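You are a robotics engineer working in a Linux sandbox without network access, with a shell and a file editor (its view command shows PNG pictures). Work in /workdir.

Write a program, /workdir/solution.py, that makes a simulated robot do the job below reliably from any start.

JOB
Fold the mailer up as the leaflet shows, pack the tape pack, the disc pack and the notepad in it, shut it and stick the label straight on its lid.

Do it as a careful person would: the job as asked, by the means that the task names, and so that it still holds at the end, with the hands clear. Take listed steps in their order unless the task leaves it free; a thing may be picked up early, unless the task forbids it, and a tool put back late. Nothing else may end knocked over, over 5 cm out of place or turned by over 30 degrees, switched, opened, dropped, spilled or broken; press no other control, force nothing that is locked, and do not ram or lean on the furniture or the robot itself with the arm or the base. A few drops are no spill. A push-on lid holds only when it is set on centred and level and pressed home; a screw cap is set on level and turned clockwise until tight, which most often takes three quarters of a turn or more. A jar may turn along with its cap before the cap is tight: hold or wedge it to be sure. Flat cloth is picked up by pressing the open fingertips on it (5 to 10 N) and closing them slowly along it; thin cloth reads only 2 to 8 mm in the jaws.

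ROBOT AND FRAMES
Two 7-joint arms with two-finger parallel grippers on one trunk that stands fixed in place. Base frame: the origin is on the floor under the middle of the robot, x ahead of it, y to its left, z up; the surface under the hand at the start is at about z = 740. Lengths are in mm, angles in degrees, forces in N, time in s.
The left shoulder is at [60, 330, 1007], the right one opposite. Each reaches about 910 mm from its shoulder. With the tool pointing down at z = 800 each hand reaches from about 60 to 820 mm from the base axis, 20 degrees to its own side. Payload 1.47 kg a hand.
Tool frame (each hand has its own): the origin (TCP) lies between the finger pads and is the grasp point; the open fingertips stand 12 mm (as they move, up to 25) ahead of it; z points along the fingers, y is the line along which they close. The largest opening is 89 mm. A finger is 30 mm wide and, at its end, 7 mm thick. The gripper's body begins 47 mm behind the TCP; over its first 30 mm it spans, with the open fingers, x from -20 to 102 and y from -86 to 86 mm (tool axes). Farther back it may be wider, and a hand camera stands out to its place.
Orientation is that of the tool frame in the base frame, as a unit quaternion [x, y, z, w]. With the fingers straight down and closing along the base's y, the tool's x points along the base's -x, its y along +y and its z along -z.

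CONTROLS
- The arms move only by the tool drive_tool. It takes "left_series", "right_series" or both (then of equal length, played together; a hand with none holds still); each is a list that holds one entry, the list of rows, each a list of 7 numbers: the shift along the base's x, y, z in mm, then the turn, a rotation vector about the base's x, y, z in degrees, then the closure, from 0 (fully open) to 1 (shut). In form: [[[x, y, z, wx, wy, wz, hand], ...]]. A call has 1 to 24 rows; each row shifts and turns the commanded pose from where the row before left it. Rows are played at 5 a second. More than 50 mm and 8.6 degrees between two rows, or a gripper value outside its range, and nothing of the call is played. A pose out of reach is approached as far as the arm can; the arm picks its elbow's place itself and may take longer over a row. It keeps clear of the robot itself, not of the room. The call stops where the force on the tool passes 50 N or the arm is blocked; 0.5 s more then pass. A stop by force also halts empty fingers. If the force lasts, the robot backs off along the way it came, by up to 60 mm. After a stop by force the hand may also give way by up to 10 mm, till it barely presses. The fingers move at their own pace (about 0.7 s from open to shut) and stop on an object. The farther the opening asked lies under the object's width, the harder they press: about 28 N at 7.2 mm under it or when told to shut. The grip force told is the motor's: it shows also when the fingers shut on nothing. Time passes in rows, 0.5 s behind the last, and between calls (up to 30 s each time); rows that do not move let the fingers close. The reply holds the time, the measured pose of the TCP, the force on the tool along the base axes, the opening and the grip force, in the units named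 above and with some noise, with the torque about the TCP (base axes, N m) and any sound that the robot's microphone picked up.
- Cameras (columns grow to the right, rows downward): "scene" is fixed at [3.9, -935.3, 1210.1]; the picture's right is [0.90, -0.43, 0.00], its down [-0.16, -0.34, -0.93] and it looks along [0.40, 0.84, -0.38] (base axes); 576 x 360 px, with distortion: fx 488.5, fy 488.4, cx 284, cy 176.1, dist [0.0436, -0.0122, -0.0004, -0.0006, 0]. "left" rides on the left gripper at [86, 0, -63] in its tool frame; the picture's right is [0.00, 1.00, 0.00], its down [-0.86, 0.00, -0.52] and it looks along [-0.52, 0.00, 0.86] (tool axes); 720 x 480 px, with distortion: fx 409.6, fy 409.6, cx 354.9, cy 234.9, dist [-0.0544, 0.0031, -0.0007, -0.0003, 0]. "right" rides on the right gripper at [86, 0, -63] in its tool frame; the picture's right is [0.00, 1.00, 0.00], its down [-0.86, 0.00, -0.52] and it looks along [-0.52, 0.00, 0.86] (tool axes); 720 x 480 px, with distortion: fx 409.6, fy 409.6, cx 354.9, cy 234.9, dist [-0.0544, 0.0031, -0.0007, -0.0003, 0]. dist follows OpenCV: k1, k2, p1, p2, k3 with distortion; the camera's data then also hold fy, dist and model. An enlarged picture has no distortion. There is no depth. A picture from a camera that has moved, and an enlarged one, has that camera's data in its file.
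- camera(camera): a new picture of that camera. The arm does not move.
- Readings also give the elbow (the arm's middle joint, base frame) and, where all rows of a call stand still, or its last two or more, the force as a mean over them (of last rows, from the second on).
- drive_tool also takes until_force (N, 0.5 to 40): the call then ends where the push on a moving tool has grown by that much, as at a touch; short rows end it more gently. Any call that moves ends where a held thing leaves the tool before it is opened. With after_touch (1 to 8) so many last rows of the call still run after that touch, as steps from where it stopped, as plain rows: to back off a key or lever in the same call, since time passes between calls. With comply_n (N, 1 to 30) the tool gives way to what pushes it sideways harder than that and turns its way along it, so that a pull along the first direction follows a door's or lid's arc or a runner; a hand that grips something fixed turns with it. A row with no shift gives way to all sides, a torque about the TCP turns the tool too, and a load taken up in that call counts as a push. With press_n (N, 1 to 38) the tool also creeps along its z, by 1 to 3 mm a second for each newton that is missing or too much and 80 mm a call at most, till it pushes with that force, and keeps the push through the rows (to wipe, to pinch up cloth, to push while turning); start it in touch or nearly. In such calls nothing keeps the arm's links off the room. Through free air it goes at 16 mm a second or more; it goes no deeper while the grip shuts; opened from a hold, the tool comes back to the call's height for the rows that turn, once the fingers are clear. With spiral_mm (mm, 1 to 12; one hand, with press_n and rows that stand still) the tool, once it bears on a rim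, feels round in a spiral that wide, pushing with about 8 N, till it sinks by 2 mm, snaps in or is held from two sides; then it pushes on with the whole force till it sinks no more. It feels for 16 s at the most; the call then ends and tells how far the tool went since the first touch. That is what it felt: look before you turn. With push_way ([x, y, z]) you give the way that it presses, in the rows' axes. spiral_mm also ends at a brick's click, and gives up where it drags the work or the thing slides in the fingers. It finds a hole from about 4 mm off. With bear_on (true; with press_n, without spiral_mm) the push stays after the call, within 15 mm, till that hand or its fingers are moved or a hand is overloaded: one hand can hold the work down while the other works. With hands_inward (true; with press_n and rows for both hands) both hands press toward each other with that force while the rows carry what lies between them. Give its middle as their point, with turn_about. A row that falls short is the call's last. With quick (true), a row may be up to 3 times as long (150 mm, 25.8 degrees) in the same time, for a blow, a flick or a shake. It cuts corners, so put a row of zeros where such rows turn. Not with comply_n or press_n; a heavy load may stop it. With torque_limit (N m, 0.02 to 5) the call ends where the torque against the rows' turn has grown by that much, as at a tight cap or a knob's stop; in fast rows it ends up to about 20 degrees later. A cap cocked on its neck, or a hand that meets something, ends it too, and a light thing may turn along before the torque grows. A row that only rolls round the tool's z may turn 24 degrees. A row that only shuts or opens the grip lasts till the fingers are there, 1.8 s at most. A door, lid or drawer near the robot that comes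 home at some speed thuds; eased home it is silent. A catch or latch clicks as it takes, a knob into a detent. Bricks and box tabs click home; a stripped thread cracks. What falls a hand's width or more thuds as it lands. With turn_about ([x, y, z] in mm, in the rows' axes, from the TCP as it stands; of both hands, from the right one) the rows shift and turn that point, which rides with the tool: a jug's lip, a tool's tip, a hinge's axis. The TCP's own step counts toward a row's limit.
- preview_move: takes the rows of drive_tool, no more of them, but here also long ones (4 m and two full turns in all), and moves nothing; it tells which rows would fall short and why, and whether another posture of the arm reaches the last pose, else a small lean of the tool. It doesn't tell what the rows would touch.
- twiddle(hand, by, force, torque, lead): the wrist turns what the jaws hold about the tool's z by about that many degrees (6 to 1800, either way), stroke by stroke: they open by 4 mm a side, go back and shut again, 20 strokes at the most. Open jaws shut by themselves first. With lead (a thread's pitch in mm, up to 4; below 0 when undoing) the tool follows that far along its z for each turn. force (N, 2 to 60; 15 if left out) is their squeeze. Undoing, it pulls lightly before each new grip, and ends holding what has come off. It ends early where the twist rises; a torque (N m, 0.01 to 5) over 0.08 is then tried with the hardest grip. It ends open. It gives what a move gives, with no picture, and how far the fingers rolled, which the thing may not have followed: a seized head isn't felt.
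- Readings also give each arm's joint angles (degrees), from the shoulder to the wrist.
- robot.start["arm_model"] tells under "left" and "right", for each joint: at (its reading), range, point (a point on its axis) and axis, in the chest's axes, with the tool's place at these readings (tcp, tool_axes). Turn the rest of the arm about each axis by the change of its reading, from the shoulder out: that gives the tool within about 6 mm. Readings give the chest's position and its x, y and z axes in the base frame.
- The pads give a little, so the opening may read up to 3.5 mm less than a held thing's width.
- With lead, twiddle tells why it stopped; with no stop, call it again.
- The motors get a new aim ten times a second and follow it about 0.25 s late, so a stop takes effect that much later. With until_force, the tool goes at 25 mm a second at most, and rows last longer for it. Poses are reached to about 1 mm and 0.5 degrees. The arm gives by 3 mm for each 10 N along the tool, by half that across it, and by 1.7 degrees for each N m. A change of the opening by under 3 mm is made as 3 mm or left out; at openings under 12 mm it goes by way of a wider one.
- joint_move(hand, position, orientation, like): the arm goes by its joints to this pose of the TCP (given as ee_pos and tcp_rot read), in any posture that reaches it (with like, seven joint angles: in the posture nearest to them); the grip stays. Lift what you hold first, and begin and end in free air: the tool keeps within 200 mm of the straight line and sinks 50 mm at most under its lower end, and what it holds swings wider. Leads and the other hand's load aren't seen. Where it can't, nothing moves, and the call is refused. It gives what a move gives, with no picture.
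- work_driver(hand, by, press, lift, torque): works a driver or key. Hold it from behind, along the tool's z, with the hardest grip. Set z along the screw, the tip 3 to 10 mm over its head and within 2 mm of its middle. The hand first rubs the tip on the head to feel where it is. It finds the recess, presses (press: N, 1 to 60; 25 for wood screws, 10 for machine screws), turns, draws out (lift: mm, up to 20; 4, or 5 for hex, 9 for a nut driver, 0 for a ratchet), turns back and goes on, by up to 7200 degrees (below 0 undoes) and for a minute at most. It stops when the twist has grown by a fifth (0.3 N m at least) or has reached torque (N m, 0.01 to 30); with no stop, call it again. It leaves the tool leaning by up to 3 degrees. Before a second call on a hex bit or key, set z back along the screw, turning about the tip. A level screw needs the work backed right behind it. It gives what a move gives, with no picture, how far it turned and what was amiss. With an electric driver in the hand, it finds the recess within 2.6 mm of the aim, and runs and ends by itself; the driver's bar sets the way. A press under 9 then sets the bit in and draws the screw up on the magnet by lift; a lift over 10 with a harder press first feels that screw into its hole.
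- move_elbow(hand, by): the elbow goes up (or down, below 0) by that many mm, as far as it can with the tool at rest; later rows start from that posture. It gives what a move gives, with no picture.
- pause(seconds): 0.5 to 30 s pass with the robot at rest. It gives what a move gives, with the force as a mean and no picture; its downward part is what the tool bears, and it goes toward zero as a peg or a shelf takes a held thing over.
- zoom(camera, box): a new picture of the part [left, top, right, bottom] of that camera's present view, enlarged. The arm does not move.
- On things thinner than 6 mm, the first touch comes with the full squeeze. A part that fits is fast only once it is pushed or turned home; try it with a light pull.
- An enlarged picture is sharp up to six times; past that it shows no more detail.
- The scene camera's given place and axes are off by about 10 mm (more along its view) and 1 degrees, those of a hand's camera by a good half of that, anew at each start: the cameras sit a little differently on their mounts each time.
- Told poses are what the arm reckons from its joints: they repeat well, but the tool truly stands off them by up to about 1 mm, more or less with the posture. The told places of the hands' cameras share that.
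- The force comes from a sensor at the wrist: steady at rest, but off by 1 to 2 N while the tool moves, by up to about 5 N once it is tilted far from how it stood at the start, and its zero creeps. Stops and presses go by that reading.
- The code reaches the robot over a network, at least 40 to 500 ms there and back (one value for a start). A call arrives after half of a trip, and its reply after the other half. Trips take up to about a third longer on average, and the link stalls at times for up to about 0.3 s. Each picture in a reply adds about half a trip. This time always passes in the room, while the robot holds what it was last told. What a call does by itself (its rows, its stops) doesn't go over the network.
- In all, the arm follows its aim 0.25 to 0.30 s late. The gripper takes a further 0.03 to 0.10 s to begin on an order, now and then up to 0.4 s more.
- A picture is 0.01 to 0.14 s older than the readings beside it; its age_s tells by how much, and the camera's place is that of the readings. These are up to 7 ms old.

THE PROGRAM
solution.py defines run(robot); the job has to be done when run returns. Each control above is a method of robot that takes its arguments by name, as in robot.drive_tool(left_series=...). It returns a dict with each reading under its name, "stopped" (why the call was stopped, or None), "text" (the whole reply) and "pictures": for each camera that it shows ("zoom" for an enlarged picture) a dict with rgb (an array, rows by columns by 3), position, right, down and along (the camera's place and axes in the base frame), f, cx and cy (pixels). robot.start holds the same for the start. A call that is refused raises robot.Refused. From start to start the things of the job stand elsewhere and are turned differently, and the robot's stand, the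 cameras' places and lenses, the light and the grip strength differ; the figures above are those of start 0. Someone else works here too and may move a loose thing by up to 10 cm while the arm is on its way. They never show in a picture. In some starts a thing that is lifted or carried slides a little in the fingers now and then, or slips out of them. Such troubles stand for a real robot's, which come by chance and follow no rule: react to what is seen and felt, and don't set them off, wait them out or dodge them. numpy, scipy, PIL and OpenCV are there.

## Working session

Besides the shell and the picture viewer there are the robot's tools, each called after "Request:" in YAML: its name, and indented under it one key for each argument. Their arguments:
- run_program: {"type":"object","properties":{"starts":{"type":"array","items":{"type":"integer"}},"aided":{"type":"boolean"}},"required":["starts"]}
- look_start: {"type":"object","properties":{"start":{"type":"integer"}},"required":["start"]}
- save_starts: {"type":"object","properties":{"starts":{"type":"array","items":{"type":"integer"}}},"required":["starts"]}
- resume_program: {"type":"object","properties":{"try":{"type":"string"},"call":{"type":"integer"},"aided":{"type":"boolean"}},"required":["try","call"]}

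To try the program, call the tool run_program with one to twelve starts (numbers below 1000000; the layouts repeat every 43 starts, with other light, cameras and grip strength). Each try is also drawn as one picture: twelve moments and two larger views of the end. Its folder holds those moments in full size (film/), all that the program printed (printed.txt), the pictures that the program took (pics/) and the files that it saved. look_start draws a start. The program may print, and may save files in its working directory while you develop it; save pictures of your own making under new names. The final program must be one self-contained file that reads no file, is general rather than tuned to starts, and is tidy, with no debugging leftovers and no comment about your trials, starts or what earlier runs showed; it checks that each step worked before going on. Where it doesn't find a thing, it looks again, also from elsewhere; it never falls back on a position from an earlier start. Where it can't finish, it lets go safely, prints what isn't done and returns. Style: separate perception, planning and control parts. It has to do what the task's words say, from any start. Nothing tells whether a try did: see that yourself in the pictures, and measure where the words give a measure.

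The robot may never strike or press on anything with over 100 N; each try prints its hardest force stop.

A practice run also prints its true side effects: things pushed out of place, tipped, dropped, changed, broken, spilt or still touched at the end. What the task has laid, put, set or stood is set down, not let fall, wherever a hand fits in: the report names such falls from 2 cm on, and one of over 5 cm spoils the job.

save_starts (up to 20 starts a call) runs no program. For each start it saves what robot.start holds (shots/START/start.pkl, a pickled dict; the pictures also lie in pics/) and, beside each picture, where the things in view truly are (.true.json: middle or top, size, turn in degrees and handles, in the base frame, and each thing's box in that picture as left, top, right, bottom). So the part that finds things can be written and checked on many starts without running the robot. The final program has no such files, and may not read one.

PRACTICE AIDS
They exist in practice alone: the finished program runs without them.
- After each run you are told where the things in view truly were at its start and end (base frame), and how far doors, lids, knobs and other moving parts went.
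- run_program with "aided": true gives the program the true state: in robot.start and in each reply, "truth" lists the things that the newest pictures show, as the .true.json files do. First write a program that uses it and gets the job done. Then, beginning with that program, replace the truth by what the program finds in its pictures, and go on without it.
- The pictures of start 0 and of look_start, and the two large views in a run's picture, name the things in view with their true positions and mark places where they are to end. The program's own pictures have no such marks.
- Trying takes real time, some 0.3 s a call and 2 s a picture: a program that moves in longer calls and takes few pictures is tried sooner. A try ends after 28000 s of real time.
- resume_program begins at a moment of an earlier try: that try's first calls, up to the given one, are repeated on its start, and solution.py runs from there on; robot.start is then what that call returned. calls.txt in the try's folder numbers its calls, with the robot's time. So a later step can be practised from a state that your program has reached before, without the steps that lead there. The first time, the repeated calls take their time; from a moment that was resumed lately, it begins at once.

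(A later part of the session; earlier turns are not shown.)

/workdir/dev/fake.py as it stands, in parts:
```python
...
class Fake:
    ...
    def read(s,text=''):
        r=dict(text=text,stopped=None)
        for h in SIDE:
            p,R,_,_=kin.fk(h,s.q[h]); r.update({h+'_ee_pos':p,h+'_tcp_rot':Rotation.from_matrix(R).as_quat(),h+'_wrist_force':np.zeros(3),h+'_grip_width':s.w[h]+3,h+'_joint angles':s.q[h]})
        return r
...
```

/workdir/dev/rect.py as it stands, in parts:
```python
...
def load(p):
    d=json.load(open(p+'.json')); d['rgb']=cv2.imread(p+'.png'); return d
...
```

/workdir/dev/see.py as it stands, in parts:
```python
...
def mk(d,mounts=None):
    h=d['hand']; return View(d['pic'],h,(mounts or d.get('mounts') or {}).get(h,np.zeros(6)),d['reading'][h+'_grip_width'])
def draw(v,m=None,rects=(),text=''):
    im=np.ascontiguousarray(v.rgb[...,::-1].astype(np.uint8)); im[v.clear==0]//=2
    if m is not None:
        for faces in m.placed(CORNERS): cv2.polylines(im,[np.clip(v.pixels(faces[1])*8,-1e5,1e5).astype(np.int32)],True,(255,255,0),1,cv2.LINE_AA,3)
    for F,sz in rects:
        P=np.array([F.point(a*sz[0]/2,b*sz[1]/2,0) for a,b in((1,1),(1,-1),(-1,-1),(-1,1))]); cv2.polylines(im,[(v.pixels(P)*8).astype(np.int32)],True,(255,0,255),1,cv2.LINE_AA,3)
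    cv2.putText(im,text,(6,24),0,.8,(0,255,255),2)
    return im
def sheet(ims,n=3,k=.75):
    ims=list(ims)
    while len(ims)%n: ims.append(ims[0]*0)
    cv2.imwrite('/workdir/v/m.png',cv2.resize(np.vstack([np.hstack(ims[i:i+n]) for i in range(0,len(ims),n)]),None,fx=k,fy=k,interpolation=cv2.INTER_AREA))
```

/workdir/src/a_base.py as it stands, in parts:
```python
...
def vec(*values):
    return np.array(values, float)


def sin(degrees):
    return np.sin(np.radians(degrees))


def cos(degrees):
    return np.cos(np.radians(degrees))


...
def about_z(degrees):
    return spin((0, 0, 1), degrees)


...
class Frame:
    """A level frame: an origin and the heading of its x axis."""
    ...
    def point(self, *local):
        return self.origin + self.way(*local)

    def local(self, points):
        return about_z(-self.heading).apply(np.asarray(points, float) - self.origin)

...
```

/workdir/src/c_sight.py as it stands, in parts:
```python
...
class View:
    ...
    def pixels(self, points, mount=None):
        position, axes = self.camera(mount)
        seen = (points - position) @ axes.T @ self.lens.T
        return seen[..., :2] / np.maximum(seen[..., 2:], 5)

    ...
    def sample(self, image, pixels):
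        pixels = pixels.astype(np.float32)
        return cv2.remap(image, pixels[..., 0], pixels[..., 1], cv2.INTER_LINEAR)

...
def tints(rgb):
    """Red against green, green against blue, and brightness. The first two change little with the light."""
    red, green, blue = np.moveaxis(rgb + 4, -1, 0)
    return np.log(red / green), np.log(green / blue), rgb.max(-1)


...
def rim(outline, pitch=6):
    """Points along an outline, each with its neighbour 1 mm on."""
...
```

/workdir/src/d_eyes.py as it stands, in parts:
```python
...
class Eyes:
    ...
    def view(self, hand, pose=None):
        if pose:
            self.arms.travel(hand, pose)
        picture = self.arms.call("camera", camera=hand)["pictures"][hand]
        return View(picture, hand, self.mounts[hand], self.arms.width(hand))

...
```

View /workdir/v/m.png

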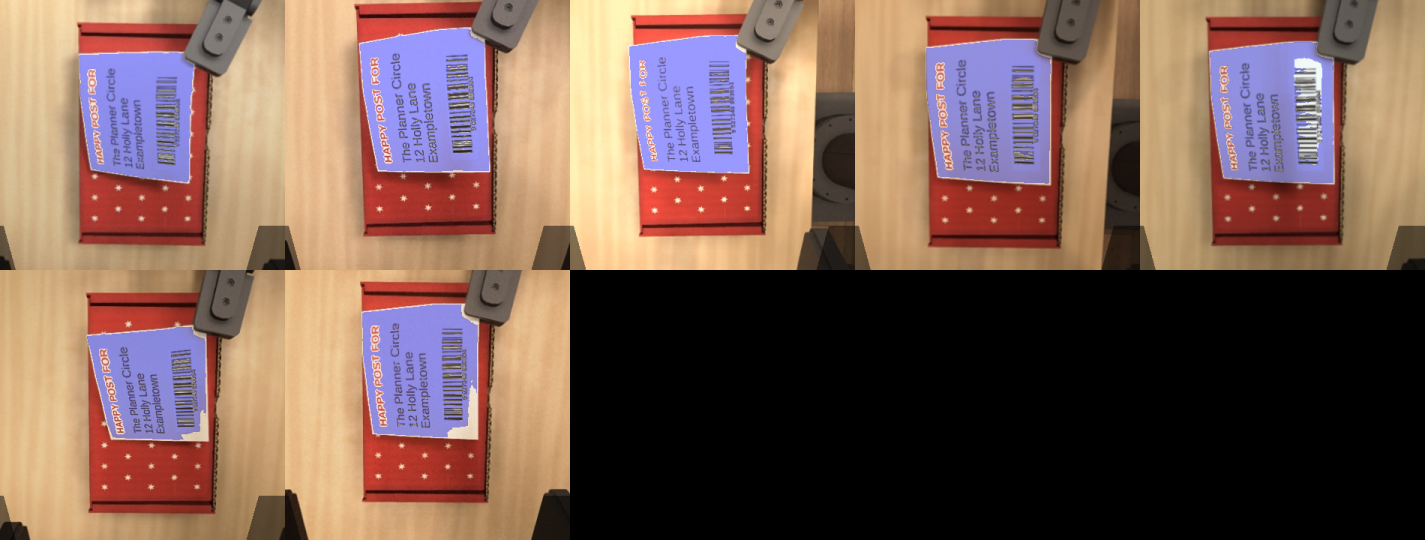

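```bash
cd /workdir; cat > dev/t1.py <<'E'
exec(open('dev/see.py').read())
def paper_at(view, point):
    """The patch of white paper that a picture shows at a point, with its print filled in, or None."""
    column, row = view.pixels(point).astype(int)
    red, yellow, bright = tints(cv2.GaussianBlur(view.rgb, (0, 0), 1))
    near = np.s_[row - 25:row + 25, column - 25:column + 25]
    blank = bright[near] >= np.median(bright[near])
    if np.median(red[near][blank]) > 0.3:
        return None
    white = (red < 0.3) & (yellow < np.median(yellow[near][blank]) + 0.12) & (bright > 0.68 * np.median(bright[near][blank]))
    white = cv2.morphologyEx(white.astype(np.uint8), cv2.MORPH_OPEN, np.ones((3, 3)))
    outlines = cv2.findContours(white, cv2.RETR_EXTERNAL, cv2.CHAIN_APPROX_NONE)[0]
    round_it = [outline for outline in outlines if cv2.pointPolygonTest(outline, (int(column), int(row)), False) > 0]
    return cv2.fillPoly(np.zeros_like(white), round_it, 1) > 0 if round_it else None

def signed_distances(mask):
    outside, inside = (cv2.distanceTransform(part.astype(np.uint8), cv2.DIST_L2, 5) for part in (~mask, mask))
    return outside - inside

def unroll(view, paper, flat, size, held):
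    """The frame that a sheet would have if it did not droop from where it is held; flat is a guess of that."""
    half_x, half_y = size[0] / 2, size[1] / 2
    edge = rim([(-half_x, -half_y), (half_x, -half_y), (half_x, half_y), (-half_x, half_y)])[:, 0]
    edge = np.c_[edge, np.zeros(len(edge))]
    edge = edge[np.linalg.norm(edge - flat.local(held), axis=1) > 25]
    outward = signed_distances(paper)

    def drooping(values):
        x, y, turn, way, slope, curl = values
        points = Frame(flat.point(x, y, 0), flat.heading + turn).point
        points = flat.point(x, y, 0) + about_z(flat.heading + turn).apply(edge)
        along = flat.way(cos(way), sin(way), 0)
        length = np.maximum((points - held) @ along, 0)[:, None]
        dip = slope + curl * length / 100
        return points + length * ((cos(dip) - 1) * along - sin(dip) * (0, 0, 1))

    usual, spread = vec(0, 0, 0, 40, 10, 12), vec(8, 8, 10, 15, 15, 10)

    def misses(values):
        return np.r_[view.sample(outward, view.pixels(drooping(values))[None])[0], 1.5*(values - usual) / spread]

    fit = min((least_squares(misses, usual + (0, 0, 0, 0, more, 0), loss="soft_l1", diff_step=None, x_scale=spread,
                             jac=lambda values: np.stack([(misses(values + step) - misses(values - step)) / 2 / step.sum() for step in np.diag(spread / 20)], 1), max_nfev=40) for more in (0, 20)), key=lambda f: f.cost)
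    return fit, drooping(fit.x)
fs=sorted(glob.glob('runs/*/look_*fetch*.pkl')); ims=[]
for f in fs:
    d=pickle.load(open(f,'rb')); v=mk(d); T=d['T']['label']; m=d['mailer'][2]['frame'][2]; B=Frame(m['origin'],m['heading'])
    goal=Frame(B.point(0,-20,75),B.heading); flat=Frame(goal.point(11,8,70),goal.heading); held=flat.point(-42,-40,0)
    P=paper_at(v,flat.point(0,0,-20)); t=time.time(); fit,pts=unroll(v,P,flat,(92,100),held)
    L=[l for l in open(f.rsplit('/',1)[0]+'/log.txt') if 'GLIMPSE' in l or 'SPOT press_on' in l]
    print(f[5:16],fit.x,'cost %.0f'%fit.cost,'%.2fs'%(time.time()-t),T['yaw']+90-B.heading,L[-2][-32:].strip(),L[-1][-32:].strip())
    im=draw(v,text=f[5:16])
    for p in v.pixels(pts): cv2.circle(im,tuple(p.astype(int)),2,(255,0,0),-1)
    ims.append(im[:300,180:560])
sheet(ims,4,.9)
E
python3 dev/t1.py
```

```text
058_start44 [ 3.8  1.4 -0.4 42.6 17.1  7.6] cost 20 0.03s 3.8433427103500604 PSE (array([1.6, 3. ]), '-1.5') el (array([-1.2,  0.3]), '0.0')
059_start63 [-0.5  4.   3.5 28.7 12.1  7. ] cost 27 0.05s 5.792229298022829 SE (array([-6. , -0.2]), '1.5') el (array([-0. ,  1.4]), '0.0')
059_start65 [ 2.2 -1.   1.6 29.5  6.4 10.7] cost 28 0.05s 4.787052155404774 MPSE (array([0. , 4.5]), '0.0') el (array([-0.2,  0.1]), '0.0')
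061_start4/ [-0.3 -0.   1.8 30.7  8.8  9.1] cost 25 0.04s 3.996141101150217 SE (array([-0.1,  1.5]), '2.0') el (array([-1.7, -0.2]), '0.5')
061_start72 [-2.2  1.9  2.  34.4  8.4  9. ] cost 26 0.04s 3.802289942609677 SE (array([-3. , -0.1]), '1.0') abel (array([0.2, 0.5]), '0.0')
061_start73 [-2.6 10.3  5.5 65.3 31.7  1.6] cost 18 0.05s 11.16942697371668 387 GLIMPSE None 406 GLIMPSE None
061_start79 [ 0.6  0.3  1.9 32.1 11.9  7.4] cost 21 0.04s 4.128930962434112 SE (array([-0.1,  1.5]), '2.0') l (array([ 1. , -0.6]), '-0.5')
```

View /workdir/v/m.png

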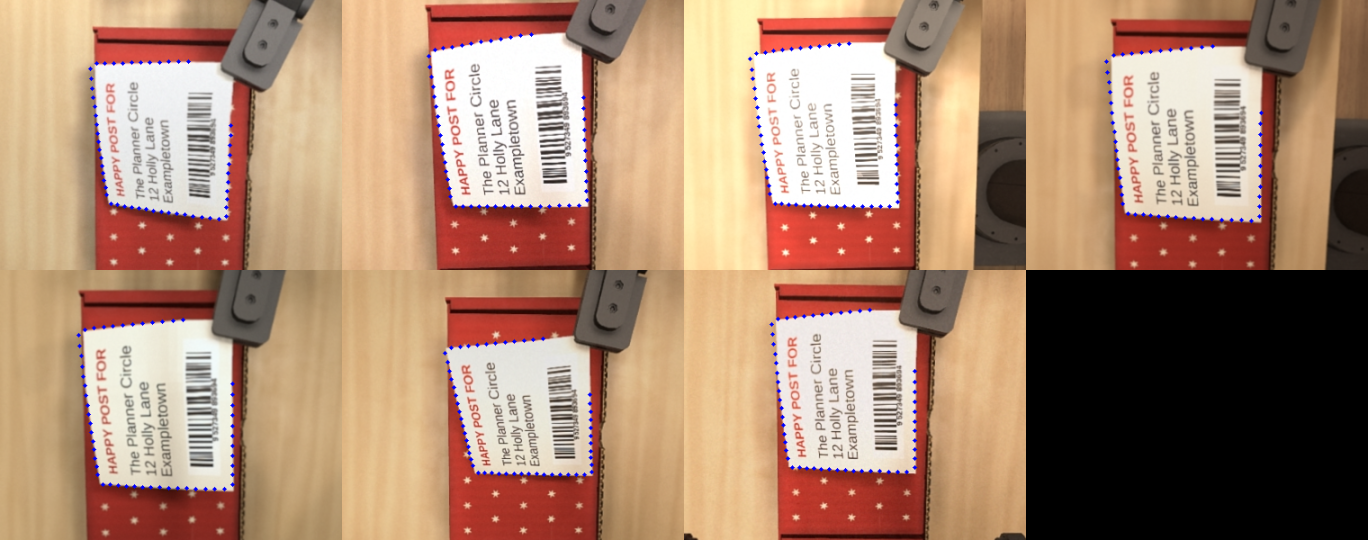

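```bash
cd /workdir; ls; wc -l src/*.py dev/*.py
```

```text
dev
pics
runs
shots
solution.py
src
start0
v
   143 src/a_base.py
    74 src/b_card.py
   340 src/c_sight.py
   124 src/c_tplan.py
   184 src/d_control.py
   147 src/d_eyes.py
   314 src/e_fold.py
    87 src/f_pack.py
   127 src/g_shut.py
   118 src/h_label.py
    42 src/z_run.py
     6 dev/build.py
    30 dev/drv.py
    11 dev/exp.py
    93 dev/fake.py
    16 dev/geo.py
    22 dev/grip.py
    89 dev/hooks.py
    58 dev/hooks_old.py
    62 dev/ik.py
    44 dev/kin.py
    25 dev/layouts.py
   111 dev/lib.py
     9 dev/mont.py
    15 dev/phases.py
    27 dev/rect.py
    19 dev/rep.py
    19 dev/see.py
     2 dev/sub.py
    55 dev/t1.py
     7 dev/t2.py
     9 dev/truth.py
  2429 total
```

```bash
cd /workdir; cat src/a_base.py src/b_card.py
```

```text
import re
from collections import namedtuple
from contextlib import suppress

import cv2
import numpy as np
from scipy.optimize import least_squares
from scipy.spatial.transform import Rotation

# ---------------------------------------------------------------- geometry

LEFT, RIGHT = "left", "right"
SIDE = {LEFT: 1, RIGHT: -1}
OTHER = {LEFT: RIGHT, RIGHT: LEFT}
OPEN = 88.8
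POINT_DOWN = Rotation.from_quat([0, 1, 0, 0])
CAMERA_PLACE = np.array([86.0, 0.0, -63.0])
CAMERA_AXES = np.array([[0.0, 1.0, 0.0], [-0.855, 0.0, -0.518], [-0.518, 0.0, 0.855]])
CAMERA_TILT = 31.2


class Failure(Exception):
    """A step did not work and cannot be put right."""


def vec(*values):
    return np.array(values, float)


def sin(degrees):
    return np.sin(np.radians(degrees))


def cos(degrees):
    return np.cos(np.radians(degrees))


def wrap(degrees, period=360):
    return (degrees + period / 2) % period - period / 2


def spin(axis, degrees):
    return Rotation.from_rotvec(np.asarray(axis, float) * degrees, degrees=True)


def about_z(degrees):
    return spin((0, 0, 1), degrees)


def steps(first, last, step):
    """Evenly spaced values from first to last, at most step apart."""
    return np.linspace(first, last, int(np.ceil(abs(last - first) / step)) + 1)


def reach(opening):
    """How far the fingertips stand ahead of the TCP at this opening."""
    return float(np.interp(opening, [0, 8.4, 22, 33, 44, 56, 67, 78, OPEN],
                           [24.7, 25.5, 25.5, 25.1, 24.1, 22.3, 19.8, 16.6, 12.5]))


class Pose:
    """A hand's pose in the base frame.

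    tip lies midway between the fingertips, heading is the side that the camera stands out to,
    and lean is a level vector: the way the wrist leans off the vertical, in degrees.
    """

    def __init__(self, tip, heading, lean=(0, 0), opening=0.0):
        self.tip = np.array(tip, float)
        self.heading = float(heading)
        self.lean = np.array(lean, float)
        self.opening = float(opening)

    @classmethod
    def of_tool(cls, tcp, rotation, opening, near):
        """The pose of a tool frame, with its heading within half a turn of near."""
        back = -rotation.apply([0, 0, 1])
        level = max(np.hypot(back[0], back[1]), 1e-9)
        lean = back[:2] / level * np.degrees(np.arctan2(level, back[2]))
        camera = (spin((-lean[1], lean[0], 0), 1).inv() * rotation).apply([1, 0, 0])
        heading = near + wrap(np.degrees(np.arctan2(camera[1], camera[0])) - near)
        return cls(tcp - back * reach(opening), heading, lean, opening)

    @property
    def rotation(self):
        return spin((-self.lean[1], self.lean[0], 0), 1) * about_z(self.heading + 180) * POINT_DOWN

    @property
    def tcp(self):
        return self.tip - self.rotation.apply([0, 0, reach(self.opening)])

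    def but(self, **changes):
        return Pose(**{**vars(self), **changes})

    def shifted(self, *shift):
        return self.but(tip=self.tip + np.ravel(shift))

    def backed(self, distance):
        return self.shifted(self.rotation.apply([0, 0, -distance]))

    def turned(self, point, turn):
        """This pose carried round a point by a rotation."""
        heading = self.heading + turn.as_rotvec(degrees=True)[2]
        return Pose.of_tool(point + turn.apply(self.tcp - point), turn * self.rotation, self.opening, heading)

    def apart(self, other):
        """How far two poses differ, with a degree counted as two millimetres."""
        return np.linalg.norm(self.tip - other.tip) + 2 * np.degrees((self.rotation * other.rotation.inv()).magnitude())

    def towards(self, other, part):
        return Pose(*(mine + (theirs - mine) * part
                      for mine, theirs in zip(vars(self).values(), vars(other).values())))


class Frame:
    """A level frame: an origin and the heading of its x axis."""

    def __init__(self, origin, heading):
        self.origin = np.array(origin, float)
        self.heading = float(heading)

    def way(self, *local):
        return about_z(self.heading).apply(np.ravel(local))

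    def point(self, *local):
        return self.origin + self.way(*local)

    def local(self, points):
        return about_z(-self.heading).apply(np.asarray(points, float) - self.origin)

    def pose(self, hand, tip, turn, lean=(0, 0), opening=0.0):
        """A hand's pose given in this frame.

        At turn 0 the camera stands out toward -x, at 90 toward the other arm, at 180 toward +x
        and at 270 toward the hand's own side, which is the range that its wrist can roll through.
        """
        return Pose(self.point(tip), self.heading + 180 + SIDE[hand] * turn, self.way(*lean, 0)[:2], opening)

    def pad_pose(self, hand, point, facing, turn, lean=(0, 0), opening=OPEN):
        """A pose with the tip of one pad at a point: the pad whose face looks along facing."""
        pose = self.pose(hand, point, turn, lean, opening)
        across = pose.rotation.apply([0, 1, 0])
        return pose.shifted(across * np.sign(across @ self.way(facing)) * opening / 2)


# ---------------------------------------------------------------- the mailer's shape
# Its frame lies on the table under the middle of the base, with x toward the lid and y to the left.

TABLE = 740.0
CARD = 3.0
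HALF_DEPTH, HALF_WIDTH, WALL = 61.5, 103.2, 73.0
LID, FLAP, SIDE_PANEL = 119.5, 65.0, 150.0


def mirrored(half):
    return half + [(x, -y) for x, y in reversed(half)]


def make_panels():
    """For each panel: its parent, a point on its crease, the crease's axis and its flat outline."""
    panels = {
        "base": (None, (0, 0), (0, 0), mirrored([(-61.5, 103.2), (61.5, 103.2)])),
        "front": ("base", (-61.5, 0), (0, 1),
                  mirrored([(-61.5, 100), (-134.5, 100), (-134.5, 11), (-127, 8), (-123.5, 0)])),
        "back": ("base", (61.5, 0), (0, -1), mirrored([(61.5, 100), (134.7, 100)])),
        "lid": ("back", (134.7, 0), (0, -1), mirrored([(134.7, 92), (254, 92)])),
        "flap": ("lid", (254, 0), (0, -1), mirrored([(254, 86.5), (299, 86.5), (313, 81), (319, 66.5)])),
    }
    ear = [(64.5, 100), (64.5, 152), (68.5, 156), (116, 156), (129.5, 131), (132, 100)]
    wing = [(136.5, 92), (137, 100), (140.5, 110), (146, 120), (154, 130), (165, 140), (186.5, 155), (223, 155), (246, 92)]
    for name, side in SIDE.items():
        for part, parent, crease, outline in (
                ("front ear", "front", 100, [(-x, y) for x, y in ear]),
                ("back ear", "back", 100, ear),
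                ("wing", "lid", 92, wing),
                ("outer", "base", 103.2, [(-62.5, 103.2), (-62.5, 176.2), (62.5, 176.2), (62.5, 103.2)]),
                ("top", f"{name} outer", 176.2, [(-58.5, 176.2), (-58.5, 183.1), (58.5, 183.1), (58.5, 176.2)]),
                ("inner", f"{name} top", 183.1, [(-58.5, 183.1), (-55.5, 253), (55.5, 253), (58.5, 183.1)])):
            panels[f"{name} {part}"] = (parent, (0, side * crease), (side, 0), [(x, side * y) for x, y in outline])
    return panels


PANELS = make_panels()


def placements(folds):
    """For each panel the rotation matrix and shift that take it from flat to the given fold angles."""
    placed = {None: (np.eye(3), np.zeros(3))}
    for name, (parent, crease, axis, _) in PANELS.items():
        turn, shift = placed[parent]
        fold = cv2.Rodrigues(vec(*axis, 0) * np.radians(folds.get(name, 0)))[0]
        pivot = vec(*crease, CARD / 2)
        placed[name] = turn @ fold, shift + turn @ (pivot - fold @ pivot)
    return placed


# ---------------------------------------------------------------- the goods and the label
# Each is known by its size and by a sketch of its print: discs (x, y, radius) and bars (x from, to, y from, to).

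Thing = namedtuple("Thing", "name size ground marks")
PAPER = (255, 250, 230)
NOTEPAD = Thing("notepad", (75, 52, 17), PAPER, [((245, 85, 75), -18, 0, 14), ((175, 195, 150), 3, 33, -3, 4)])
DISC_PACK = Thing("disc pack", (90, 50, 16), (70, 120, 70),
                  [((250, 200, 110), x, 7, 8) for x in (-27, -9, 9, 27)] + [((160, 190, 150), -35, 35, -16, -10)])
TAPE_PACK = Thing("tape pack", (110, 45, 17), (255, 195, 185),
                  [((215, 45, 35), -35, 5, 14), ((75, 115, 75), 0, 5, 14), ((250, 190, 90), 35, 5, 14),
                   ((215, 140, 135), -45, 45, -19, -13)] + [(PAPER, x, 5, 9) for x in (-35, 0, 35)])
LABEL = Thing("label", (100, 92, 0), (250, 250, 250),
              [((250, 185, 175), -41, 38, 30, 37), ((140, 135, 130), -34, 34, -35, -20)]
              + [((200, 195, 190), -41, end, y, y + 7) for y, end in ((13, 40), (2, 22), (-9, 17))])
GOODS = (NOTEPAD, DISC_PACK, TAPE_PACK)
MAT, FEEDER = 8.0, 75.0


def top_of(thing, place, floor):
    """The middle of a thing's top when it lies at a place on a floor this high over the table."""
    return vec(*place[:2], TABLE + floor + thing.size[2])
```

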